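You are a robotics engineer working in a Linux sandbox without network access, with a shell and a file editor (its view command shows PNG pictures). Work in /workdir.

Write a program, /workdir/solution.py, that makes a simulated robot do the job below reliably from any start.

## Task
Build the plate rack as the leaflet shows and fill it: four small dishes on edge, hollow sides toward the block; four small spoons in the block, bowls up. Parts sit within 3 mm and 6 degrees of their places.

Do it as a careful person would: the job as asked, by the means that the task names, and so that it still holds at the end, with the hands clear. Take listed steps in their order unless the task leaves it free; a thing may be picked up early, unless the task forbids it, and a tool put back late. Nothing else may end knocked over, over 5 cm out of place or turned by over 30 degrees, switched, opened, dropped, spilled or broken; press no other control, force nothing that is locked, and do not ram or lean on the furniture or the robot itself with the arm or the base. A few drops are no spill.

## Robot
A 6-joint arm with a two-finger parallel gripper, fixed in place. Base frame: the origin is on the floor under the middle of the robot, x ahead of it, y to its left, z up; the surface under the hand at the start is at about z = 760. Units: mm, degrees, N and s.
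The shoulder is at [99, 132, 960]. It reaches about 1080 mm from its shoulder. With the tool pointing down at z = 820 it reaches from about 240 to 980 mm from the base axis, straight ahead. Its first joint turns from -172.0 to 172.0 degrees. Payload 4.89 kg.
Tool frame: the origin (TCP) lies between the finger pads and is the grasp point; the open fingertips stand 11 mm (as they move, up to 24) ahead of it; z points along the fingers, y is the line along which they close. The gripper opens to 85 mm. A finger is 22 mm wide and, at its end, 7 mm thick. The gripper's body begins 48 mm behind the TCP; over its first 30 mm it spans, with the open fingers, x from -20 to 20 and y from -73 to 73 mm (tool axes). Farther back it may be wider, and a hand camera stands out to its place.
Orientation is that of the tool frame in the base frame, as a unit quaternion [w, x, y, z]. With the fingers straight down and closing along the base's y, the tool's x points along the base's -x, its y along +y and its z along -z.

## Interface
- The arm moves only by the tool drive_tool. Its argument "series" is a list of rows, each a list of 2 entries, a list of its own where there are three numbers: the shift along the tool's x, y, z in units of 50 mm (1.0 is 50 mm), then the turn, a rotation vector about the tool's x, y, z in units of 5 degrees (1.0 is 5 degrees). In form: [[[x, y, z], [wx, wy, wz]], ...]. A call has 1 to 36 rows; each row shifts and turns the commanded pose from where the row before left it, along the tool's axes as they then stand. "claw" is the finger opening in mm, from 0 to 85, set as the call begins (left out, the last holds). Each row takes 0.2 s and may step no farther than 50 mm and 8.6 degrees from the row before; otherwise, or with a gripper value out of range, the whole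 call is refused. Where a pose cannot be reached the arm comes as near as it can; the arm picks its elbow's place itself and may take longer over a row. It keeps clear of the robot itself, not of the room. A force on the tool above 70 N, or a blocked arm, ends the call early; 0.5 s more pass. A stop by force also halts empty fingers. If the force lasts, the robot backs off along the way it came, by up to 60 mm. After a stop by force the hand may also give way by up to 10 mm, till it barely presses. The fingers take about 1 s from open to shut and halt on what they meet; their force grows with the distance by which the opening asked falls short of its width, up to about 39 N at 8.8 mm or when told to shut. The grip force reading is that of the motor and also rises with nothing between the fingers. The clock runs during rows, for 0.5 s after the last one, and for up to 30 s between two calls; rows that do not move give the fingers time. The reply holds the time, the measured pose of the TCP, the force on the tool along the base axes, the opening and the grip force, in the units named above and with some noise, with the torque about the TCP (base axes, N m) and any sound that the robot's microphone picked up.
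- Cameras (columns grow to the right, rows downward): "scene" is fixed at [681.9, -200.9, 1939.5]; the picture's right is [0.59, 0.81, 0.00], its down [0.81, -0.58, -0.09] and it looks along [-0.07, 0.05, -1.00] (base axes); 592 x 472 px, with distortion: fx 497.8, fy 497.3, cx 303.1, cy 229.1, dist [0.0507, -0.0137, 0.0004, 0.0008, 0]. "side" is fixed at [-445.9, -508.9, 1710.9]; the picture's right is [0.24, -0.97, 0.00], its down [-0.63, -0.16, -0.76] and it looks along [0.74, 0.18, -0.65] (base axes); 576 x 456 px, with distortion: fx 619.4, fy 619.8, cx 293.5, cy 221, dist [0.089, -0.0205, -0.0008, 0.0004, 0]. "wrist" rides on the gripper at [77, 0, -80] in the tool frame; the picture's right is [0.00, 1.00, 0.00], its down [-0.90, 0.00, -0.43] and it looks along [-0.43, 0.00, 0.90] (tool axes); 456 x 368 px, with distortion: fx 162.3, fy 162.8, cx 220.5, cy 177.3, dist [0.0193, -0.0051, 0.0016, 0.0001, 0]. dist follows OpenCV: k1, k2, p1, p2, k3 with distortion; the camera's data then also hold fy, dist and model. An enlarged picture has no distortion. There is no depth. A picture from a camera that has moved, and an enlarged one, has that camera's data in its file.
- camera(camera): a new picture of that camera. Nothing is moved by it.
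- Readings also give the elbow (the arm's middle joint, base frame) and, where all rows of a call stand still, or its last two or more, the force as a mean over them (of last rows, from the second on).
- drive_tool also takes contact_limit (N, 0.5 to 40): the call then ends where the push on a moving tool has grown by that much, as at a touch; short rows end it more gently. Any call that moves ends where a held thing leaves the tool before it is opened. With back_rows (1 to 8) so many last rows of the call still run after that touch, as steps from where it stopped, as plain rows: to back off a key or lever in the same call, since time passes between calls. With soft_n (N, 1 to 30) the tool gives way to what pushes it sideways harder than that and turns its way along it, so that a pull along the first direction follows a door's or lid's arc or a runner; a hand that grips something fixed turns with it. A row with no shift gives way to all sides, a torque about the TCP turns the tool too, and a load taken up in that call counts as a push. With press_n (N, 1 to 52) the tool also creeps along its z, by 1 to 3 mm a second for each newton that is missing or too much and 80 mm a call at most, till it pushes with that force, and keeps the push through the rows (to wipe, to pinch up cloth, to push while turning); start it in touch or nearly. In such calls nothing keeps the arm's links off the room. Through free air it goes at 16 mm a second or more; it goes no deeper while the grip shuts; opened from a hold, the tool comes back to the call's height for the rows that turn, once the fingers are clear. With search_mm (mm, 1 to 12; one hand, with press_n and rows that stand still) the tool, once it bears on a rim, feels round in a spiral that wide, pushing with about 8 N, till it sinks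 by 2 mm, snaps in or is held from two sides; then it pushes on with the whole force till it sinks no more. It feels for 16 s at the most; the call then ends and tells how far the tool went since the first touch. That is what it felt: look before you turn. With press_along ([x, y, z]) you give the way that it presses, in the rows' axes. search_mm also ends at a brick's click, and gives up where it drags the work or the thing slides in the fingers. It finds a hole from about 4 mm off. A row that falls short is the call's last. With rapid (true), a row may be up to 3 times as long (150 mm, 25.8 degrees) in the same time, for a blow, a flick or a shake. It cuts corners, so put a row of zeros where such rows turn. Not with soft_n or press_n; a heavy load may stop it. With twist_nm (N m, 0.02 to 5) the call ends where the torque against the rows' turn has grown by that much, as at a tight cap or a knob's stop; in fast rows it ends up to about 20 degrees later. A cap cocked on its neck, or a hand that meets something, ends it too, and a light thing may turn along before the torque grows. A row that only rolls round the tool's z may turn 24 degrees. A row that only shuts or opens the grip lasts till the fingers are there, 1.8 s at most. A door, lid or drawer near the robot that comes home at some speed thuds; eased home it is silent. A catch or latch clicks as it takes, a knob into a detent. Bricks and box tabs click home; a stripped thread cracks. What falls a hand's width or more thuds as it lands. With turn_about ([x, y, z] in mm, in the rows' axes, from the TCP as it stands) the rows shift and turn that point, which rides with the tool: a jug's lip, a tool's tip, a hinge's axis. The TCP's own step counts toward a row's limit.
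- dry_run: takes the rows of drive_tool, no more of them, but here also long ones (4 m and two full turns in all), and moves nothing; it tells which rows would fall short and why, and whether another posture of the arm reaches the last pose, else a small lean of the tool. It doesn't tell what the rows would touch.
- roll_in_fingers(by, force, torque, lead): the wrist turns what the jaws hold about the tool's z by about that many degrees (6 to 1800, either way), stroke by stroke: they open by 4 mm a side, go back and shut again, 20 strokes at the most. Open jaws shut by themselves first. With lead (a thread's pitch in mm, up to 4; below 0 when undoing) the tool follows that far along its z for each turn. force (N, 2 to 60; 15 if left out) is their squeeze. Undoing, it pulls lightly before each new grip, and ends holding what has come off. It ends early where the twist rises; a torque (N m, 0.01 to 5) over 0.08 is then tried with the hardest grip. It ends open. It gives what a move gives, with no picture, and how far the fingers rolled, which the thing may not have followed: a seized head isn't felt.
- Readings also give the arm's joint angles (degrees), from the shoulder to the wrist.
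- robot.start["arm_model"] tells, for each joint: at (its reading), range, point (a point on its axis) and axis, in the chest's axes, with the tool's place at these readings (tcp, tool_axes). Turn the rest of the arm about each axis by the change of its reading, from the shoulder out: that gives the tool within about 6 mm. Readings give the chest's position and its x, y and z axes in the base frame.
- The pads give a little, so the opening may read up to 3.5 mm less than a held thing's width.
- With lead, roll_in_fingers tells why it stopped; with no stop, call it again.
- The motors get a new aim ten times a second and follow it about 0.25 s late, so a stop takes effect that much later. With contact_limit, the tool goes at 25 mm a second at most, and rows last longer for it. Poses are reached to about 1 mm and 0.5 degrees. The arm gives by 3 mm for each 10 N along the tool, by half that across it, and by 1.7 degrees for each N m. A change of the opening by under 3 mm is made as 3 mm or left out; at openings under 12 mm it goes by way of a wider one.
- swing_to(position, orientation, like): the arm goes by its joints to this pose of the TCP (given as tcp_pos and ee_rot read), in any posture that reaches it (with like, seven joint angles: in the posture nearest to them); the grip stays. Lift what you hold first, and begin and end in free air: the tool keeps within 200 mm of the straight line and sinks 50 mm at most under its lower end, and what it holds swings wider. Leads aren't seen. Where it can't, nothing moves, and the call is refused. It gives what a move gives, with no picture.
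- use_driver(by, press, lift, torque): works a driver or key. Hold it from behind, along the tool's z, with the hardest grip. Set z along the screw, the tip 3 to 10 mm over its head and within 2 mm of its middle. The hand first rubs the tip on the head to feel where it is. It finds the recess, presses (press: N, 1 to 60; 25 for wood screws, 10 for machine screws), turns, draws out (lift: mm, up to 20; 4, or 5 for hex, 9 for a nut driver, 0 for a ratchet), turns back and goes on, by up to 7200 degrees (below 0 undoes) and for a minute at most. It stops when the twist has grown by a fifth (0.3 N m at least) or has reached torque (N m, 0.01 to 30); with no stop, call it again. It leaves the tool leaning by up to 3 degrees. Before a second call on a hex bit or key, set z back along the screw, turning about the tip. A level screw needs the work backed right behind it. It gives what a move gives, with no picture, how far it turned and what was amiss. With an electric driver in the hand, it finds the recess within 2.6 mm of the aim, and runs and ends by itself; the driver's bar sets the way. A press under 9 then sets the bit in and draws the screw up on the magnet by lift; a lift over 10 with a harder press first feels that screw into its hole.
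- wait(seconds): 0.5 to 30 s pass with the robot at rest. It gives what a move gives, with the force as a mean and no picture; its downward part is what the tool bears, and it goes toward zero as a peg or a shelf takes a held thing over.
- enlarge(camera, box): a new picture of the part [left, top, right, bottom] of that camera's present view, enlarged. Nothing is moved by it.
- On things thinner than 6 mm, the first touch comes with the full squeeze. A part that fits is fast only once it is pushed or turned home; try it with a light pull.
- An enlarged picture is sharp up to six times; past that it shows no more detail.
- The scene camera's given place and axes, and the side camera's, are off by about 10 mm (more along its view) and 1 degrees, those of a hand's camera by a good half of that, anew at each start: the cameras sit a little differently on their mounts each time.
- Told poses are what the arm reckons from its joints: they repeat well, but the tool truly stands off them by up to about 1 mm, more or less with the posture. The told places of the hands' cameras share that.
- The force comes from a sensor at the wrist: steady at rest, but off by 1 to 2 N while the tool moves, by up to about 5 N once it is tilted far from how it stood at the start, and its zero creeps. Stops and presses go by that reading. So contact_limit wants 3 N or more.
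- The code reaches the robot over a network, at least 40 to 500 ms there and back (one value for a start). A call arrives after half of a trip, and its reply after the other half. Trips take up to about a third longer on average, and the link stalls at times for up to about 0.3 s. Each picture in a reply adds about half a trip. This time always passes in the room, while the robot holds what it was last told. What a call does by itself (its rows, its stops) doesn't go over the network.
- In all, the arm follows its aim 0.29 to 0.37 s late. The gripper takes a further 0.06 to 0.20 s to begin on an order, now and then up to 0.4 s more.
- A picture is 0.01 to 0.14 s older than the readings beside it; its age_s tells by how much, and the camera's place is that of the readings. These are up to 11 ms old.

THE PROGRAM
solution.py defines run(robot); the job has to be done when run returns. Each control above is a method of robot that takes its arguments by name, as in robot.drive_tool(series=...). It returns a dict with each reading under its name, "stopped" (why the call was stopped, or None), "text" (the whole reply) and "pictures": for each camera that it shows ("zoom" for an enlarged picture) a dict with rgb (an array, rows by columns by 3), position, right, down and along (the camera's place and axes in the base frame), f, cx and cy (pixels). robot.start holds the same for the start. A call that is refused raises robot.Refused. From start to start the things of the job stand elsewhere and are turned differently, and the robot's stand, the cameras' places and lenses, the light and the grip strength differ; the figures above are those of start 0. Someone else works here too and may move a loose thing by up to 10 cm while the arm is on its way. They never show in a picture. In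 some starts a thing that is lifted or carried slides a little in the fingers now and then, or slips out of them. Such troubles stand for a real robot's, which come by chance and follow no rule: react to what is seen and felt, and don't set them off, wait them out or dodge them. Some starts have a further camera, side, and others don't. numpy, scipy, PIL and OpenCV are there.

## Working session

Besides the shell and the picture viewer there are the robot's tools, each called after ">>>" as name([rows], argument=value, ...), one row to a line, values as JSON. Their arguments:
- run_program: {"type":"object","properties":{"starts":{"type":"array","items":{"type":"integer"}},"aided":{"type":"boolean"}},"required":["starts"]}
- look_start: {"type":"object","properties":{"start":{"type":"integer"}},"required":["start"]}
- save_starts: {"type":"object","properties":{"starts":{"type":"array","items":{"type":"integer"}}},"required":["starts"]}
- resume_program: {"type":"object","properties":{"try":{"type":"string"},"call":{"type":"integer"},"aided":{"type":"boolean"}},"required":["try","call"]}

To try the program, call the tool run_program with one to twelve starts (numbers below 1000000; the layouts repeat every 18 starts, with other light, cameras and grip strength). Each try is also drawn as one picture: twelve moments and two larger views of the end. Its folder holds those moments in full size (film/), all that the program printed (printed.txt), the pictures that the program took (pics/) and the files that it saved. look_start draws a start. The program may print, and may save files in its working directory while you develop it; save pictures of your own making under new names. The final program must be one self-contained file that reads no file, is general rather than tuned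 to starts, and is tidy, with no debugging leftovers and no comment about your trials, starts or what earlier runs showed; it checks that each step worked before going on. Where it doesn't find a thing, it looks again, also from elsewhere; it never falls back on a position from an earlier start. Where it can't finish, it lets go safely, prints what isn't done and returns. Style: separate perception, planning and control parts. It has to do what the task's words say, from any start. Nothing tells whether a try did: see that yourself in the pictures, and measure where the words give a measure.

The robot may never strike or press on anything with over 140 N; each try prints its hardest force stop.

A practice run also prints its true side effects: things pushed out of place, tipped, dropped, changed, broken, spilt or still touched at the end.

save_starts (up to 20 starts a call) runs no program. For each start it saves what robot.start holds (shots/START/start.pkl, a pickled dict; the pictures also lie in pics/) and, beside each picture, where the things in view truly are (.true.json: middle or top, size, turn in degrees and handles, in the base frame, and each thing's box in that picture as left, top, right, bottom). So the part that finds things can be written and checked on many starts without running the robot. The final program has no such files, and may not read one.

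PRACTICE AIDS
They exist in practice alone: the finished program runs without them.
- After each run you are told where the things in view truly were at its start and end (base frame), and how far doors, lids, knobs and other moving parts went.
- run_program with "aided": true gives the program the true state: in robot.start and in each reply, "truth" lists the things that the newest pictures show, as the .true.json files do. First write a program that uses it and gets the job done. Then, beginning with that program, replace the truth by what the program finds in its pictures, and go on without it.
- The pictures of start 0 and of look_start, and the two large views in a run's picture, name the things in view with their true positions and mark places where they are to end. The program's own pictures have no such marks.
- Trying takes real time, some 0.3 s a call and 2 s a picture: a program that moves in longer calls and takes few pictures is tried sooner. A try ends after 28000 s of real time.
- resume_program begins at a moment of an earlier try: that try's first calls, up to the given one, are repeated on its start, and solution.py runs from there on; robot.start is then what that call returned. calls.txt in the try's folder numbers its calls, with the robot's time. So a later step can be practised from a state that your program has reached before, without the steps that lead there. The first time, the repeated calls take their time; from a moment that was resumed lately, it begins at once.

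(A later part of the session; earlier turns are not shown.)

```bash
cd /workdir; cat src/20_perception.py src/22_search.py
```

```text
# ----------------------------------------------------------------------------------------
# Perception: cameras, and outlines fitted to the edges in their pictures
# ----------------------------------------------------------------------------------------


def sample(image, pixels):
    pixels = pixels.astype(np.float32)
    return cv2.remap(image, pixels[..., 0], pixels[..., 1], cv2.INTER_LINEAR, borderMode=cv2.BORDER_CONSTANT)


def gradients(rgb):
    """The slopes of brightness and colour along a picture's columns and rows."""
    light = np.sqrt(cv2.GaussianBlur(rgb.astype(np.float32), (0, 0), 0.8) + 4)
    mix = (2 * light - light.mean(2, keepdims=True)) / np.float32(np.sqrt(3))
    return [cv2.Sobel(mix, cv2.CV_32F, dx, 1 - dx, ksize=3) / 8 for dx in (1, 0)]


class View:
    """A picture with its camera's pose; one from the hand also knows the tool's pose and opening."""

    def __init__(self, picture, eye, tool=None, opening=None):
        self.rgb = np.ascontiguousarray(np.asarray(picture['rgb'])[..., :3])
        self.eye, self.tool, self.opening = eye, tool, opening
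        self.size = np.array(self.rgb.shape[1::-1])
        self.focal = np.array([picture['f'], picture.get('fy', picture['f'])])
        self.centre = np.array([picture['cx'], picture['cy']])
        self.lens = np.asarray(picture.get('dist', np.zeros(5)), float)

    @cached_property
    def slopes(self):
        return gradients(self.rgb)

    def project(self, points):
        local = apply(inverse(self.eye), points)
        flat = local[..., :2] / np.maximum(local[..., 2:], 1.0)
        if self.lens.any():
            k1, k2, p1, p2, k3 = self.lens
            x, y = flat[..., 0], flat[..., 1]
            square = np.minimum(x * x + y * y, 4.0)
            gain = 1 + square * (k1 + square * (k2 + square * k3))
            flat = np.stack([x * gain + 2 * p1 * x * y + p2 * (square + 2 * x * x),
                             y * gain + 2 * p2 * x * y + p1 * (square + 2 * y * y)], -1)
        return self.centre + self.focal * flat

    def on_plane(self, pixels, plane):
        """Where the pixels' rays meet the x-y plane of a pose."""
        flat = (np.atleast_2d(pixels) - self.centre) / self.focal
        if self.lens.any():
            flat = cv2.undistortPoints(flat[:, None], np.eye(3), self.lens)[:, 0]
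        rays = np.c_[flat, np.ones(len(flat))] @ self.eye[:3, :3].T
        lengths = (plane[:3, 3] - self.eye[:3, 3]) @ plane[:3, 2] / (rays @ plane[:3, 2])
        return self.eye[:3, 3] + rays * lengths[:, None]

    def shows(self, points):
        """Which points are in the picture and not behind the fingers."""
        pixels = self.project(points)
        shown = (pixels > 2).all(-1) & (pixels < self.size - 3).all(-1)
        shown &= unit(points - self.eye[:3, 3]) @ self.eye[:3, 2] > 0.3
        if self.opening is None:
            return shown
        local, eye = (apply(inverse(self.tool), p) for p in (points, self.eye[:3, 3]))
        for x in (13, 6, 0, -6, -12):
            share = (x - eye[0]) / np.minimum(local[..., 0] - eye[0], -1e-6)
            crossing = eye + share[..., None] * (local - eye)
            back = fingertip(self.opening) - crossing[..., 2]
            aside = np.abs(crossing[..., 1]) - self.opening / 2
            thickness = np.interp(back, [6, 8, 36, 42, 50], [9.5, 16, 18, 40, 70])
            shown &= ~((share < 1) & (back > -2) & (aside < thickness) & ((aside > -1.5) | (back > 36)))
        return shown


def edge_strength(slopes, normals, floor=0.15):
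    """From 0 to 1, how clearly the slopes run across an edge and not along it."""
    slope_x, slope_y = slopes
    x, y = normals[..., :1], normals[..., 1:]
    across = np.linalg.norm(slope_x * x + slope_y * y, axis=-1)
    along = np.linalg.norm(slope_y * x - slope_x * y, axis=-1)
    excess = np.maximum(across - along, 0)
    return 0.9 * excess ** 2 / (excess ** 2 + floor ** 2) + 0.1 * np.minimum(excess, 1)


def nearby_edges(view, rows, reach, keep=5):
    """For the shown rows of a placed outline: which they are, the way across them, and the
    offsets and strengths of the best edges along that way."""
    points, tangents, radii = rows[:, :3], rows[:, 3:6], rows[:, 6:]
    across = np.cross(tangents, unit(points - view.eye[:3, 3]))
    sines = np.linalg.norm(across, axis=1)
    across /= sines[:, None] + 1e-9
    shown = (sines > 0.12) & view.shows(points + across * radii) & view.shows(points - across * radii)
    points, tangents, radii, across = points[shown], tangents[shown], radii[shown], across[shown]
    if not shown.any():
        return shown, across, np.zeros((0, keep)), np.zeros((0, keep))
    pixels = view.project(points)
    along = unit(view.project(points + 0.1 * tangents) - pixels)[:, None]
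    normals = along[..., ::-1] * [1, -1]
    scales = ((view.project(points + 0.1 * across) - pixels) * normals[:, 0]).sum(1, keepdims=True) / 0.1
    step = min(0.7 / np.median(np.abs(scales)), reach / 3)
    offsets = np.arange(-np.ceil(reach / step) - 1, np.ceil(reach / step) + 2) * step

    def slopes(aside):
        spots = pixels[:, None] + (scales * (offsets + aside))[..., None] * normals
        return np.array([sum(sample(slope, spots + k * along) for k in (-2, 0, 2)) / 3 for slope in view.slopes])

    if radii.any():
        left, right = slopes(radii), slopes(-radii)
        profile = np.sqrt(edge_strength(left, normals) * edge_strength(right, normals))
        profile = np.minimum(profile, edge_strength((left - right) / 2, normals))
    else:
        profile = edge_strength(slopes(0), normals)
    before, here, after = profile[:, :-2], profile[:, 1:-1], profile[:, 2:]
    peaks = np.where((here > before) & (here >= after), here, 0)
    best = np.argsort(-peaks * (1 - 0.2 * np.abs(offsets[1:-1]) / reach), axis=1)[:, :keep]
    before, here, after, peaks = (np.take_along_axis(a, best, 1) for a in (before, here, after, peaks))
    between = np.clip(0.5 * (before - after) / np.minimum(before - 2 * here + after, -1e-9), -0.5, 0.5)
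    return shown, across, offsets[1:-1][best] + step * between, peaks


class Fit(NamedTuple):
    """A pose, how well the shown outline lies on edges there (0 to 1), and how much of it was shown."""
    pose: np.ndarray
    quality: float
    shown: int


def fit(views, outline, guess, spread, reaches=(8, 3, 1.5), tolerance=0.5, about=None):
    """Moves an outline onto the pictures' edges.

    The spread tells how far the guess may be off, as three shifts and three turns in the axes
    of the pose 'about' (the guess itself if there is none).
    """
    about = guess if about is None else about
    own, lengthwise = inverse(about) @ guess, np.abs(outline[:, 3]) > 0.7
    outline = moved_outline(own, outline)
    basis = np.diag(np.asarray(spread, float))[np.asarray(spread) > 0]
    state, identity, chance = np.zeros(len(basis)), np.eye(len(basis)), np.random.default_rng(0)
    for reach in reaches:
        rows = moved_outline(about @ nudge(state @ basis), outline)
        motions = np.stack([apply(about @ nudge((state + 1e-3 * e) @ basis), outline[:, :3]) - rows[:, :3]
                            for e in identity], -1) / 1e-3
        found = [nearby_edges(view, rows, reach) for view in views]
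        slopes = np.concatenate([np.einsum('ni,nik->nk', across, motions[shown]) for shown, across, _, _ in found])
        offsets = np.concatenate([edges[2] for edges in found]) + (slopes @ state)[:, None]
        weights = np.concatenate([edges[3] for edges in found])
        if len(slopes) < 8 or weights.sum() < 1:
            return Fit(guess, 0.0, len(slopes))

        def support(states, width):
            return weights * np.exp(-0.5 * (((states @ slopes.T)[:, :, None] - offsets) / width) ** 2)

        def merit(states, width):
            return support(states, width).max(2).sum(1) - (states ** 2).sum(1)

        width, states = max(tolerance, reach / 10), state[None]
        if reach != reaches[-1]:
            picks = chance.choice(offsets.size, (500, len(basis)), p=(weights / weights.sum()).ravel())
            a, b = slopes[picks // offsets.shape[1]], offsets.ravel()[picks][..., None]
            drawn = np.linalg.solve(a.transpose(0, 2, 1) @ a + identity * width ** 2, a.transpose(0, 2, 1) @ b)
            states = np.r_[states, drawn[..., 0]]
            states = states[np.argsort(-merit(states, 2 * width))[:24]]
        for soft in width * np.array([2, 1.5, 1, 1, 1, 1]):
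            backing = support(states, soft)
            weight, offset = backing.max(2), offsets[np.arange(len(offsets)), backing.argmax(2)]
            normal = (slopes.T * weight[:, None]) @ slopes + 2 * soft ** 2 * identity
            states = np.linalg.solve(normal, ((weight * offset) @ slopes)[..., None])[..., 0]
        state = states[np.argmax(merit(states, width))]
    backing = support(state[None], width).max(2)[0]
    lengthwise = np.concatenate([lengthwise[edges[0]] for edges in found])
    shares = [backing[group].mean() for group in (lengthwise, ~lengthwise) if group.sum() >= 4]
    return Fit(about @ nudge(state @ basis) @ own, len(shares) / np.sum(1 / np.maximum(shares, 1e-6)), len(slopes))


class Survey:
    """Pictures laid onto level planes round a spot, where outlines are sought at any place and turn.

    A crisp survey keeps only the crests of the edges.
    """

    CELL = 2.5

    def __init__(self, views, centre, radius, crisp=False):
        self.views, self.crisp, self.spectra = views, crisp, {}
        self.count = fft.next_fast_len(int(2 * radius / self.CELL))
        self.corner = np.asarray(centre[:2], float) - self.count * self.CELL / 2

    def edges(self, rgb):
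        """The edges of a picture, as complex numbers with twice their direction."""
        slope_x, slope_y = gradients(rgb)
        field = (slope_x + 1j * slope_y) ** 2 @ np.ones(3, np.float32)
        power = np.abs(field)
        if not self.crisp:
            return field / (power + 0.03)
        crest = np.maximum(np.sqrt(power) - cv2.GaussianBlur(np.sqrt(power), (0, 0), 1.5), 0)
        return field / (power + 1e-9) * crest / (crest + 0.02)

    def spectrum(self, height):
        """The transform of the edges on one plane."""
        if height not in self.spectra:
            few = self.count // 6
            steps = ((np.arange(few) + 0.5) * self.count / few - 0.5) * self.CELL
            x, y = np.meshgrid(self.corner[0] + steps, self.corner[1] + steps)
            points = np.dstack([x, y, np.full_like(x, height)])
            total, cover = np.zeros((self.count, self.count), np.complex64), 0.15
            for view in self.views:
                weight = view.shows(points) * unit(view.eye[:3, 3] - points)[..., 2] ** 3
                if weight.any():
                    pixels, weight = (cv2.resize(a.astype(np.float32), total.shape) for a in (view.project(points), weight))
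                    total += weight * self.edges(sample(view.rgb, pixels))
                    cover += weight
            self.spectra[height] = fft.fft2(total / cover)
        return self.spectra[height]

    def candidates(self, outline, rest, turns, count):
        """The likeliest poses of an outline that lies as 'rest' tells, turned about the vertical, with their scores.

        Edges that run on beyond the outline's ends count against it.
        """
        rows = moved_outline(rest, outline)
        rows = rows[np.abs(rows[:, 5]) < 0.95]
        heights = np.round(rest[2, 3] / 4) * 4 + np.round((rows[:, 2] - rest[2, 3]) / 12) * 12
        length, best, best_turn = np.ptp(rows[:, 0]) + 8, -np.inf, 0
        for degrees in turns:
            product = 0
            for height in np.unique(heights):
                template = np.zeros((self.count, self.count), np.complex64)
                for offset, weight in ((0, 1), (length, -0.25), (-length, -0.25)):
                    layer = moved_outline(turn(UP, degrees) @ shift(offset, 0, 0), rows[heights == height])
                    cells = np.round(layer[:, :2] / self.CELL).astype(int) % self.count
                    np.add.at(template, (cells[:, 1], cells[:, 0]), weight * (layer[:, 4] - 1j * layer[:, 3]) ** 2)
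                product = product + self.spectrum(height) * fft.fft2(template).conj()
            score = fft.ifft2(product).real / (rows[:, 3:5] ** 2).sum()
            best, best_turn = np.maximum(best, score), np.where(score > best, degrees, best_turn)
        peaks = np.argwhere(best == ndimage.maximum_filter(best, 9))
        peaks = peaks[np.argsort(-best[tuple(peaks.T)])[:count]]
        return [(best[row, column], shift(*self.corner + self.CELL * np.array([column, row]), 0)
                 @ turn(UP, best_turn[row, column]) @ rest) for row, column in peaks]


class Lie(NamedTuple):
    """A way to lie on the table: the poses above it, the turns to try, how loosely such a pose holds,
    and the least quality of a true fit."""
    poses: list
    turns: range
    spread: tuple
    least: float


def toppled(bar, tips):
    """The pose of a divider whose top bar and leg tips are at these heights."""
    return shift(0, 0, bar) @ turn(EX, np.degrees(np.arccos((bar - tips) / LEG)))


def slanted(*entries):
    """Poses at these heights, with their x axes sloping by these angles."""
    return [shift(0, 0, height) @ turn(EY, degrees) for height, degrees in entries]


LAID_OUT = {
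    BASE: Lie([shift(0, 0, BASE_HEIGHT)], range(0, 180, 3), (4, 4, 0, 0, 0, 2), 0.45),
    LEAFLET: Lie([np.eye(4)], range(0, 360, 3), (5, 5, 0, 0, 0, 2), 0.45),
    BLOCK: Lie([shift(0, 0, 64)], range(0, 180, 5), (4, 4, 4, 4, 4, 3), 0.52),
    DISH: Lie([shift(0, 0, 25)], range(1), (8, 8, 4, 6, 6, 0), 0.48),
    SPOON: Lie([shift(0, 0, 19)], range(0, 360, 5), (4, 3, 3, 0, 2, 3), 0.55),
    DIVIDER: Lie([shift(0, 0, 134)], range(0, 180, 5), (4, 4, 3, 3, 1, 2), 0.35)}
FALLEN = {
    DIVIDER: Lie([toppled(*heights) for heights in ((4, 4), (16, 16), (28, 28), (28, 4), (4, 28), (52, 14), (76, 14),
                                                    (100, 14), (124, 14))], range(0, 360, 6), (5, 8, 5, 6, 3, 6), 0.42),
    BLOCK: Lie(slanted((62, 0), (72, 0), (82, 0), (92, 0), (74, 12), (88, 12)), range(0, 360, 6), (4, 4, 5, 8, 5, 3), 0.5),
    DISH: Lie(slanted((18, 0), (28, 0), (40, 0), (152, 0), (30, 10), (38, 20), (48, 35), (62, 55), (72, 75), (150, 20)),
              range(0, 360, 15), (8, 8, 6, 8, 8, 0), 0.48),
    SPOON: Lie(slanted((3, 0), (11, 0), (21, 0), (30, 0), (82, 0), *[(height, way * degrees) for way in (1, -1) for height, degrees in (
        (11, 8), (23, 8), (21, 16), (40, 32), (60, 55))]), range(0, 360, 5), (4, 3, 5, 10, 5, 3), 0.52)}


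class Thing:
    """A thing of some kind in a pose; if it was found in pictures, how it lies and how good the fit was."""

    def __init__(self, kind, where, lie=None, quality=0.0):
        self.kind, self.pose, self.lie, self.quality = kind, where, lie, quality

    @property
    def points(self):
        return apply(self.pose, self.kind.outline[:, :3])

    @property
    def fallen(self):
        return self.lie is not LAID_OUT[self.kind]

    def clashes(self, others):
        """Tells whether it shares so much of its edges or of its room with other things that it can't be real."""
        points, akin = self.points, [other.points for other in others if other.kind is self.kind]
        if akin and np.mean(cdist(points, np.concatenate(akin)).min(1) < 6) > 0.25:
            return True
        return np.mean(distances(balls(points, 0), bulk_of(others)) < -5) > 0.05


def bulk_of(things):
    return [solid for thing in things for solid in thing.kind.bulk(thing.pose)]


def examine(views, kind, lie, guess):
    """The thing that far views show near a guess; those that show it edge on are left out, as any long edge fits there."""
    points = apply(guess, kind.outline[:, :3])
    views = [view for view in views if view.shows(points).mean() > 0.3
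             and abs(unit(apply(inverse(guess), view.eye[:3, 3]) - kind.middle) @ kind.normal) > 0.11]
    if len(views) < 2:
        return Thing(kind, guess, lie)
    result = fit(views, kind.outline, guess, lie.spread, (2 * lie.spread[0] + 2, 5, 3), 1.2)
    return Thing(kind, result.pose, lie, result.quality / (1 + 0.3 * len(points) / max(result.shown, 1)))


def greyness(views, points):
    """From 0 to 1, how free of colour the views are at the points: steel is, wood and boards are not."""
    colours = np.concatenate([sample(view.rgb, view.project(points)[None])[0, view.shows(points)] for view in views]) + 10.0
    return np.sum(colours.min(1) / colours.max(1)) / max(len(colours), 1)


def find(survey, kind, lie, table, count, others=()):
    """The things of a kind that lie in that way in a survey, beside the others that are known, the surest first."""
    guesses = [entry for rest in lie.poses
               for entry in survey.candidates(kind.outline, shift(0, 0, table) @ rest, lie.turns, 2 * count)]
    if kind in STEEL:
        guesses = [(score * greyness(survey.views, apply(guess, kind.balls[:, :3])), guess) for score, guess in guesses]
    guesses = (guess for _, guess in sorted(guesses, key=lambda entry: -entry[0]) if not Thing(kind, guess).clashes(others))
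    things = [examine(survey.views, kind, lie, guess) for guess in itertools.islice(guesses, count + 2 * len(lie.poses))]
    return sorted((thing for thing in things if thing.quality > lie.least), key=lambda thing: -thing.quality)


def measure(views, thing):
    """The best fit of a thing in near views, from its pose and from those that are easily taken for it."""
    guesses = [thing.pose]
    if thing.kind is DIVIDER and thing.pose[2, 2] < 0.5:
        guesses.append(thing.pose @ turn_at([0, 0, -CROSSBAR / 2], EX, 180))
    if thing.kind is SPOON and thing.fallen:
        guesses += [thing.pose @ turn(EX, degrees) for degrees in (-60, -30, 30, 60, 90)]
    result = max((fit(views, thing.kind.outline, guess, thing.lie.spread) for guess in guesses), key=lambda result: result.quality)
    if thing.fallen:
        result = fit(views, thing.kind.outline, result.pose, thing.lie.spread)
    return result


def fit_rack(views, base, built):
    """The base near the pose that it had."""
    outline = rack_outline(built, apply(inverse(base), np.mean([view.eye[:3, 3] for view in views], axis=0)))
    return fit(views, outline, base, (3, 3, 0, 0, 0, 1))


def held_outline(kind, eye):
    """What shows of a thing in the fingers, from an eye given in its axes."""
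    return dish_profile(eye) if kind is DISH else HELD_SPOON if kind is SPOON else kind.outline


def fit_held(view, kind, where, play):
    """The pose of a thing in the fingers; if it is not near where it sat, it is sought further off."""
    pads = apply(inverse(where) @ view.tool, [[0, 0, fingertip(0) - 6]])
    about, play = where @ shift(kind.outline[cdist(pads, kind.outline[:, :3]).argmin(), :3]), np.array(play)

    def attempt(slip, spread, reaches):
        guess = about @ nudge(slip) @ inverse(about) @ where
        return fit([view], held_outline(kind, apply(inverse(guess), view.eye[:3, 3])), guess, spread, reaches, about=about)

    best = attempt(np.zeros(6), play, (8, 3, 1.5))
    for turns, looseness, reaches in ((range(-16, 17, 4), 1, (8, 3, 1.5)), (range(-48, 49, 12), 3, (20, 8, 3, 1.5))):
        if best.quality < 0.45:
            slips = [np.eye(6)[axis] * degrees for axis in (3, 4, 5) if play[axis] > 1.5 for degrees in turns]
            other = max((attempt(slip, play * np.where(play > 0.6, looseness, 1), reaches) for slip in slips),
                        key=lambda result: result.quality * np.sqrt(min(result.shown / max(best.shown, 1), 1)))
            best = other if other.quality > best.quality + 0.1 else best
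    return best


STANDING = {DIVIDER: 0.26, BLOCK: 0.35, DISH: 0.41, SPOON: 0.36}   # the least quality of a true fit on the rack


def fit_standing(views, place, base):
    """A part in its place on the rack, where it may lean a little; a dish leans back on a divider."""
    where, kind, spread = base @ place.pose, place.kind, (1.5, 1.5, 1.5, 2.5, 2.5, 2)
    foot = pose(base[:3, :3], [*where[:2, 3], base[2, 3] + place.sunk])
    if kind is DISH:
        where, spread = where @ turn_at([-RIM, 0, 0], EY, 4), (1.5, 1.5, 1, 0, 1, 1)
    rows = above(base[2, 3] + (RIM if kind is DISH else place.sunk), where, kind.outline)
    return fit(views, rows, where, spread, (9, 4, 1.5), about=foot)


class Sighting(NamedTuple):
    """The bare base in a picture: its pose, the holes that show, and their middles in that picture."""
    view: View
    pose: np.ndarray
    holes: np.ndarray
    pixels: np.ndarray


def sight_base(view, spot):
    """Seeks the pattern of the base's holes among the dark dots on the level plane round a spot."""
    reach = 330
    origin = spot - [reach, reach, 0]
    cells = np.dstack([*np.meshgrid(*[np.arange(2 * reach)] * 2), np.zeros((2 * reach, 2 * reach))])
    flat = sample(view.rgb, view.project(origin + cells))
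    ground = cv2.medianBlur(flat, 21).astype(np.float32) + 1
    wood = (ground[..., 0] > 1.5 * ground[..., 2]).astype(np.float32)
    dark = wood * np.maximum(1 - flat[..., 0] / ground[..., 0], 0)
    dots = cv2.GaussianBlur(dark, (0, 0), 2) - cv2.GaussianBlur(dark, (0, 0), 4)
    peaks = (dots == ndimage.maximum_filter(dots, 13)) & (dots > 0.03)
    spots = cells[peaks] @ [1, 1j, 0]
    first, second = np.nonzero(np.abs(np.abs(spots - spots[:, None]) / (2 * HOLE_Y) - 1) < 0.06)
    if not 0 < len(first) < 30000:
        return None
    factors = (spots[second] - spots[first]) / (2j * HOLE_Y)
    origins = (spots[first] + spots[second]) / 2 - factors * DIVIDER_ROW[2]

    def read(image, points):
        places = origins[:, None] + factors[:, None] * (points @ [1, 1j, 0])
        return ndimage.map_coordinates(image, [places.imag, places.real], order=1), places

    hits, places = read(np.exp(-(ndimage.distance_transform_edt(~peaks) / 5) ** 2), HOLES)
    wooden = read(wood, corners([-125, -80, -35, 40, 90, 135], [-20, 20], [0]))[0].mean(1)
    best = np.argmax(hits.mean(1) + 0.4 * wooden)
    seen = hits[best] > 0.4
    if seen.sum() < 9 or wooden[best] < 0.6:
        return None
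    middles = np.array([dot_middle(dark, [place.real, place.imag]) for place in places[best, seen]])
    where = frame(origin + [origins[best].real, origins[best].imag, 0], UP, [factors[best].real, factors[best].imag, 0])
    return Sighting(view, where, HOLES[seen], view.project(origin + np.c_[middles, np.zeros(len(middles))]))


def dot_middle(dark, middle):
    offsets = np.dstack(np.meshgrid(*[np.linspace(-8, 8, 33)] * 2))
    for radius in (8, 6, 5, 5):
        patch = sample(dark, middle + offsets) * (np.linalg.norm(offsets, axis=2) < radius)
        weight = np.clip(patch / (patch.max() + 1e-9), 0.25, 0.65) - 0.25
        middle = middle + np.einsum('ij,ijk->k', weight, offsets) / (weight.sum() + 1e-9)
    return middle


def calibrate(sightings, base):
    """The camera's mount and the base's pose that explain the holes in several views, and the error left."""
    def poses(state):
        return HAND_CAMERA @ nudge(state[:6]), base @ nudge([*state[6:9], 0, 0, state[9]])

    def errors(state):
        mount, where = poses(state)
        parts = [state[:6] / [30, 30, 30, 5, 5, 5], state[8:9] / 3]
        for view, _, holes, pixels in sightings:
            view.eye = view.tool @ mount
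            distance = np.linalg.norm(view.eye[:3, 3] - apply(where, holes.mean(0)))
            parts.append(((view.project(apply(where, holes)) - pixels) * distance / view.focal).ravel())
        return np.concatenate(parts)

    state = least_squares(errors, least_squares(errors, np.zeros(10)).x, loss='soft_l1', f_scale=0.3).x
    return *poses(state), np.percentile(np.abs(errors(state)), 90)
```

```bash
cd /workdir; cat src/40_control.py src/50_scout.py
```

```text
# ----------------------------------------------------------------------------------------
# Control: the arm and its camera
# ----------------------------------------------------------------------------------------


class Mishap(Exception):
    """A step did not go as it should."""


class Arm:
    """Moves the tool and keeps track of the pose that it was last told to take."""

    def __init__(self, robot):
        self.robot, self.reading = robot, robot.start
        self.aim = self.tool

    @property
    def tool(self):
        w, x, y, z = self.reading['ee_rot']
        return pose(Rotation.from_quat([x, y, z, w]).as_matrix(), self.reading['tcp_pos'])

    @property
    def opening(self):
        return self.reading['width']

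    def rows(self, poses):
        steps = [inverse(a) @ b for a, b in zip([self.aim] + poses, poses)]
        return [[(step[:3, 3] / 50).tolist(), (rotation_vector(step) / 5).tolist()] for step in steps]

    def can_follow(self, poses):
        every = len(poses) // 36 + 1
        return 'would fall short' not in self.robot.dry_run(series=self.rows(poses[::-every][::-1]))

    def follow(self, poses, **options):
        """Goes through the poses; tells whether nothing stopped the arm."""
        while poses:
            batch, poses = poses[:36], poses[36:]
            try:
                self.reading = self.robot.drive_tool(series=self.rows(batch), **options)
            except self.robot.Refused as refusal:
                raise Mishap(f'a move was refused: {refusal}') from refusal
            if self.reading['stopped']:
                self.aim = self.tool
                return False
            self.aim = batch[-1]
        return True

    def travel(self, poses, step=48, **options):
        """A long move through free air that has to arrive."""
        for _ in range(3):
            rows = lines([self.aim] + poses, step, 8)
            if not self.follow(rows + rows[-1:], **options):
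                raise Mishap(f'the arm was stopped: {self.reading["stopped"]}')
            distance, angle = apart(self.tool, poses[-1])
            if distance < 4 and angle < 2:
                self.aim = blend(self.aim, self.tool, 0.4)
                return
            self.aim, poses = self.tool, poses[-1:]
        raise Mishap('the arm fell short')

    def move(self, goal, step=20, **options):
        return self.follow(line(self.aim, goal, step, step / 4), **options)

    def creep(self, goal, near=1.5, push=8):
        """Feels its way toward the goal; tells whether it came that near to it."""
        for force in (4, push):
            arrived = self.move(goal, 3, contact_limit=force)
            if arrived or apart(self.tool, goal)[0] < near:
                break
        self.rest()
        return apart(self.tool, goal)[0] < near + arrived

    def search(self, width, push):
        """Pushes down and feels round in a spiral until the load sinks."""
        self.follow([self.aim] * 2, press_n=push, search_mm=width, press_along=(-self.aim[2, :3]).tolist())
        self.aim = self.tool
        self.rest()

    def settle(self, goal, points, tolerance=0.5):
        """Corrects the pose until these points of the tool are where the goal has them."""
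        for _ in range(5):
            if np.linalg.norm(apply(goal, points) - apply(self.tool, points), axis=1).max() < tolerance:
                break
            self.aim = blend(self.aim, self.tool, 0.5)
            self.move(goal, 8)

    def grip(self, opening):
        self.follow([self.aim], claw=opening)
        self.rest()

    def rest(self):
        self.follow([self.aim])


def told_eye(picture):
    return frame(picture['position'], picture['along'], picture['right'])


class Camera:
    """The camera on the hand, and where on the hand it is believed to sit."""

    def __init__(self, arm):
        self.arm, self.mount, self.offsets = arm, HAND_CAMERA, []
        self.whole = arm.robot.start['pictures'].get('wrist') or arm.robot.camera(camera='wrist')['pictures']['wrist']

    def look(self, points=None):
        """A new picture, enlarged to the points if some are given."""
        tool = self.arm.tool
        whole = View(self.whole, tool @ self.mount)
        pixels = whole.project(points) if points is not None else np.array([[0, 0], whole.size])
        low = np.clip(pixels.min(0) - 3, 0, whole.size - 40)
        high = np.clip(pixels.max(0) + 3, low + 40, whole.size)
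        picture = self.arm.robot.enlarge(camera='wrist', box=[*map(float, low), *map(float, high)])['pictures']['zoom']
        exact = told_eye(picture) @ inverse(HAND_CAMERA)
        self.offsets.append(tool[:3, 3] - exact[:3, 3])
        exact = shift(np.mean(self.offsets[-12:], axis=0)) @ exact
        return View(picture, exact @ self.mount, exact, self.arm.opening)


class Pilot:
    """Takes the tool along free routes, with its load: a thing whose pose is given in the tool's axes."""

    def __init__(self, arm, bench):
        self.arm, self.bench, self.load = arm, bench, None
        self.kinematics = Kinematics(arm.robot.start)

    @property
    def planner(self):
        return Planner(self.kinematics, self.bench.solids(), self.load)

    def extras(self, opening=None):
        """The balls that cover the fingers, as they are and at another opening."""
        return np.concatenate([fingers(width) for width in (self.arm.opening, opening) if width is not None])

    def go(self, goal, opening=None):
        """Tells whether there was a route to the goal."""
        options = {'step': 20} if self.load else {} if opening is None else {'claw': opening}
        for poses in itertools.islice(self.planner.routes(self.arm.aim, goal, self.extras(opening)), 4):
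            if self.arm.can_follow(poses):
                self.arm.travel(poses, **options)
                return True
        return False

    def withdraw(self, goal):
        """Goes straight toward the goal for as long as the arm itself has room."""
        clearance = Planner(self.kinematics, self.bench.solids()).clearance
        self.arm.follow(list(itertools.takewhile(lambda tool: clearance(tool) > -25, line(self.arm.aim, goal, 9, 2))))

    def rise(self):
        self.withdraw(self.planner.lifted(self.arm.aim, min(self.bench.table + 300, self.arm.aim[2, 3] + 130)))


# ----------------------------------------------------------------------------------------
# The job: looking round
# ----------------------------------------------------------------------------------------


class Scout:
    """Takes the camera round the table and keeps the bench up to date."""

    def __init__(self, pilot):
        self.pilot, self.arm, self.bench, self.camera = pilot, pilot.arm, pilot.bench, Camera(pilot.arm)

    def begin(self):
        rise = max(self.bench.table + 400 - self.arm.aim[2, 3], 1)
        self.arm.travel([shift(0, 0, rise) @ self.arm.aim], claw=85)
        self.seek_base()
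        self.calibrate(470)
        self.survey()
        self.calibrate(230)

    def overlook(self, spot, half):
        """A picture from high above of the square round a spot, or None if the arm can't get there."""
        for lean in (0.15, 0.35, 0.55, 0.75):
            attitude = frame(spot, lean * level(spot) - UP, -level(spot))
            tool = view_pose(self.camera.mount, spot, 480 * np.hypot(1, lean), attitude)
            if self.pilot.planner.clearance(tool) > 22 and self.pilot.go(tool, 85):
                return self.camera.look(apply(frame(spot, UP, level(spot)), corners([-half, half], [-half, half], [0])))
        return None

    def seek_base(self):
        """Looks where the overhead camera suggests the base, then all round."""
        picture = self.arm.robot.camera(camera='scene')['pictures']['scene']
        view, top = View(picture, told_eye(picture)), shift(0, 0, self.bench.table + BASE_HEIGHT)
        hints = Survey([view], view.on_plane(view.centre, top)[0], 650).candidates(BASE.outline, top, range(0, 180, 3), 2)
        ring = [apply(top, radius * heading(degrees)) for radius in (550, 800) for degrees in range(-90, 91, 30)]
        for spot in [hint[:3, 3] for _, hint in hints] + ring:
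            view = self.overlook(spot, 240)
            sighting = view and sight_base(view, spot)
            if sighting:
                self.bench.base = sighting.pose
                return
        raise Mishap('the base was not found')

    def calibrate(self, distance):
        """Measures the camera's mount and the base's pose together, on the base's holes."""
        bench = self.bench
        for _ in range(4):
            sightings = []
            for tool in self.pilot.planner.circuit(self.camera.mount, bench.base[:3, 3], distance, self.pilot.extras()):
                if self.pilot.go(tool):
                    sighting = sight_base(self.camera.look(BASE.hull(bench.base, distance / 10)), bench.base[:3, 3])
                    if sighting:
                        bench.base = sighting.pose
                        sightings.append(sighting)
            if len(sightings) < 4:
                self.seek_base()
                continue
            mount, base, error = calibrate(sightings, bench.base)
            if error < distance / 130:
                self.camera.mount, bench.base, bench.table = mount, base, base[2, 3] - BASE_HEIGHT
                return
        raise Mishap('the hand camera could not be measured')

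    def sweep(self, further, count):
        """Pictures along an arc round the robot that runs so much further out than the base."""
        middle = self.bench.base[:3, 3]
        radius = np.hypot(*middle[:2]) + further
        angles = bearing(middle) + np.degrees(170 / radius) * np.arange(-count, count + 1)
        if bearing(self.arm.aim[:3, 3]) > bearing(middle):
            angles = angles[::-1]
        views = [self.overlook(radius * heading(degrees) + middle[2] * UP, 230) for degrees in angles]
        return [view for view in views if view]

    def survey(self, upset=None, spot=None):
        """Finds the leaflet and the loose parts, of which one kind may have fallen near a spot; looks on while some are lacking."""
        bench, views = self.bench, self.sweep(0, 3)
        for further, radius in ((260, 370), (-130, 720), (400, 720)):
            views += self.sweep(further, 3)
            if bench.leaflet is None:
                found = find(Survey(views, bench.base[:3, 3], 400), LEAFLET, LAID_OUT[LEAFLET], bench.table, 5)
                bench.leaflet = found[0].pose if found else None
            if bench.leaflet is not None:
                self.take_stock(Survey(views, bench.base[:3, 3], 720), upset and Survey(views, spot, radius, upset is SPOON), upset)
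                if not any(map(bench.lacks, HANDLING)):
                    return
        if bench.leaflet is None:
            raise Mishap('the leaflet was not found')

    def take_stock(self, survey, around_spot, upset):
        """Lists the loose things.  Those that have stayed come first, then the plainest kinds; they rule out others in their room."""
        bench = self.bench
        known, bench.loose = [thing for thing in bench.loose if not bench.doubts(thing)], []
        bench.admit([examine(survey.views, thing.kind, thing.lie, thing.pose) for thing in known])
        for kind in (BLOCK, DISH, SPOON, DIVIDER):
            if kind is upset or bench.lacks(kind):
                found = find(survey, kind, LAID_OUT[kind], bench.table, 16, bench.known())
                if upset:
                    found += find(around_spot if kind is upset else survey, kind, FALLEN[kind], bench.table, 12, bench.known())
                bench.admit(found)

    def find_base(self):
        """Measures the base anew, with whatever is on it."""
        bench = self.bench
        tops = [moved_outline(place.pose, BLOCK.outline) for place in bench.built if place.kind is BLOCK]
        rack = Kind('rack', np.concatenate([BASE.outline] + tops), [])
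        lie = LAID_OUT[BASE]._replace(turns=range(0, 360, 3), least=0.35)
        found = find(Survey(self.sweep(0, 1), bench.base[:3, 3], 400), rack, lie, bench.table, 5)
        if not found:
            raise Mishap('the base was not found again')
        bench.base = min((found[0].pose @ twin for twin in BASE.twins), key=lambda where: apart(where, bench.base)[1])
        first, second = (fit_rack([view], bench.base, bench.built).pose for view in self.views_of(BASE.hull(bench.base, 10), 330))
        bench.base = blend(first, second, 0.5)

    def views_of(self, points, distance, count=2, opening=None):
        """Near pictures of the points, from so many sides."""
        choices = self.pilot.planner.viewpoints(self.camera.mount, points.mean(0), distance, count, self.pilot.extras(opening))
        for tools in itertools.islice(choices, 8):
            first = np.argmin([apart(tool, self.arm.aim)[0] for tool in tools])
            views = [self.camera.look(points) for tool in tools[first:] + tools[:first] if self.pilot.go(tool, opening)]
            if len(views) == count:
                return views
        raise Mishap('no way was found to a near view')

    def inspect(self, thing):
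        """Measures a loose thing from near by; tells whether it is there."""
        result = measure(self.views_of(thing.kind.hull(thing.pose, 12), 220, 4 if thing.fallen else 2, 20), thing)
        if result.quality < 0.85 * thing.lie.least:
            self.bench.loose.remove(thing)
            self.bench.phantoms.append(thing)
            return False
        thing.pose = result.pose
        return True

    def confirm(self, thing):
        """Checks from where the hand is that the thing has stayed in its place."""
        view = self.camera.look(thing.kind.hull(thing.pose, 8))
        if fit([view], thing.kind.outline, thing.pose, (1, 1, 1, 0.5, 0.5, 0.5), (4, 2), 0.7).quality < 0.3:
            self.bench.phantoms.append(thing)
            raise Mishap('it is no longer where it was seen')

    def follow_base(self, least=0.0):
        """Keeps up with the base, which slides easily; shifts below 'least' are put down to the view."""
        bench = self.bench
        result = fit_rack([self.camera.look(BASE.hull(bench.base, 10))], bench.base, bench.built)
        if result.quality < 0.48:
            raise Mishap('the base has moved')
        if np.abs(BASE.hull(result.pose) - BASE.hull(bench.base)).max() > least:
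            bench.base = result.pose

    def sight_slots(self):
        """The base's pose as the block's slots show it from here."""
        base, seat = self.bench.base, STEPS[1][0].pose
        view = self.camera.look(BLOCK.hull(base @ seat, 10))
        result = fit([view], moved_outline(seat, BLOCK.outline), base, (2, 2, 0, 0, 0, 1), about=base @ seat)
        if result.quality < 0.35:
            raise Mishap('the base has moved')
        return result.pose

    def view_load(self):
        load = self.pilot.load
        if load.kind is not SPOON:
            return self.camera.look(load.kind.hull(self.arm.tool @ load.pose, 25))
        view = self.camera.look(apply(self.arm.tool @ load.pose, corners([-85, 45], [-10, 10], [-8, 8])))
        view.opening = None
        return view

    def check_load(self):
        """Measures how the load sits in the fingers."""
        load, view = self.pilot.load, self.view_load()
        result = fit_held(view, load.kind, view.tool @ load.pose, HANDLING[load.kind].play)
        if result.quality < 0.3:
            raise Mishap(f'the {load.kind.name} is not seen in the fingers')
        load.pose, load.quality = inverse(view.tool) @ result.pose, result.quality

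    def load_stays(self, place):
        """Tells whether the load, sunk into its place, still sits in the fingers as it did."""
        load, view = self.pilot.load, self.view_load()
        where = view.tool @ load.pose
        rows = above(self.bench.base[2, 3] + place.sunk, where, held_outline(load.kind, apply(inverse(where), view.eye[:3, 3])))
        return fit([view], rows, where, (2, 1, 1, 2, 2, 1), (5, 2), 0.7).quality > 0.7 * min(load.quality, 0.65)

    def view_from(self, azimuth, points):
        """A slanting picture of the points, or None if the arm can't get there."""
        tools = self.pilot.planner.vantages(self.camera.mount, points.mean(0), 290, azimuth, self.pilot.extras())
        return self.camera.look(points) if any(map(self.pilot.go, itertools.islice(tools, 6))) else None

    def review(self, kind):
        """Looks at the rack from two sides: which places for a kind are no longer filled, and what has fallen into others."""
        bench, places = self.bench, [place for place in PLACES if place.kind is kind]
        points = np.concatenate([kind.hull(bench.base @ place.pose, 15) for place in places])
        front = bearing(bench.base[:3, 1] * np.sign(apply(inverse(bench.base), self.pilot.kinematics.foot)[1]))
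        views = [view for view in (self.view_from(front + aside, points) for aside in (45, -45)) if view]
        if not views:
            raise Mishap('no way was found to a view of the rack')
        strays = []
        for place in places:
            result = fit_standing(views, place, bench.base)
            if place in bench.built and result.quality < STANDING[kind]:
                bench.built.remove(place)
            elif place not in bench.built and result.quality > STANDING[kind]:
                strays.append(Thing(kind, result.pose, FALLEN[kind], 1.0))
        return strays
```

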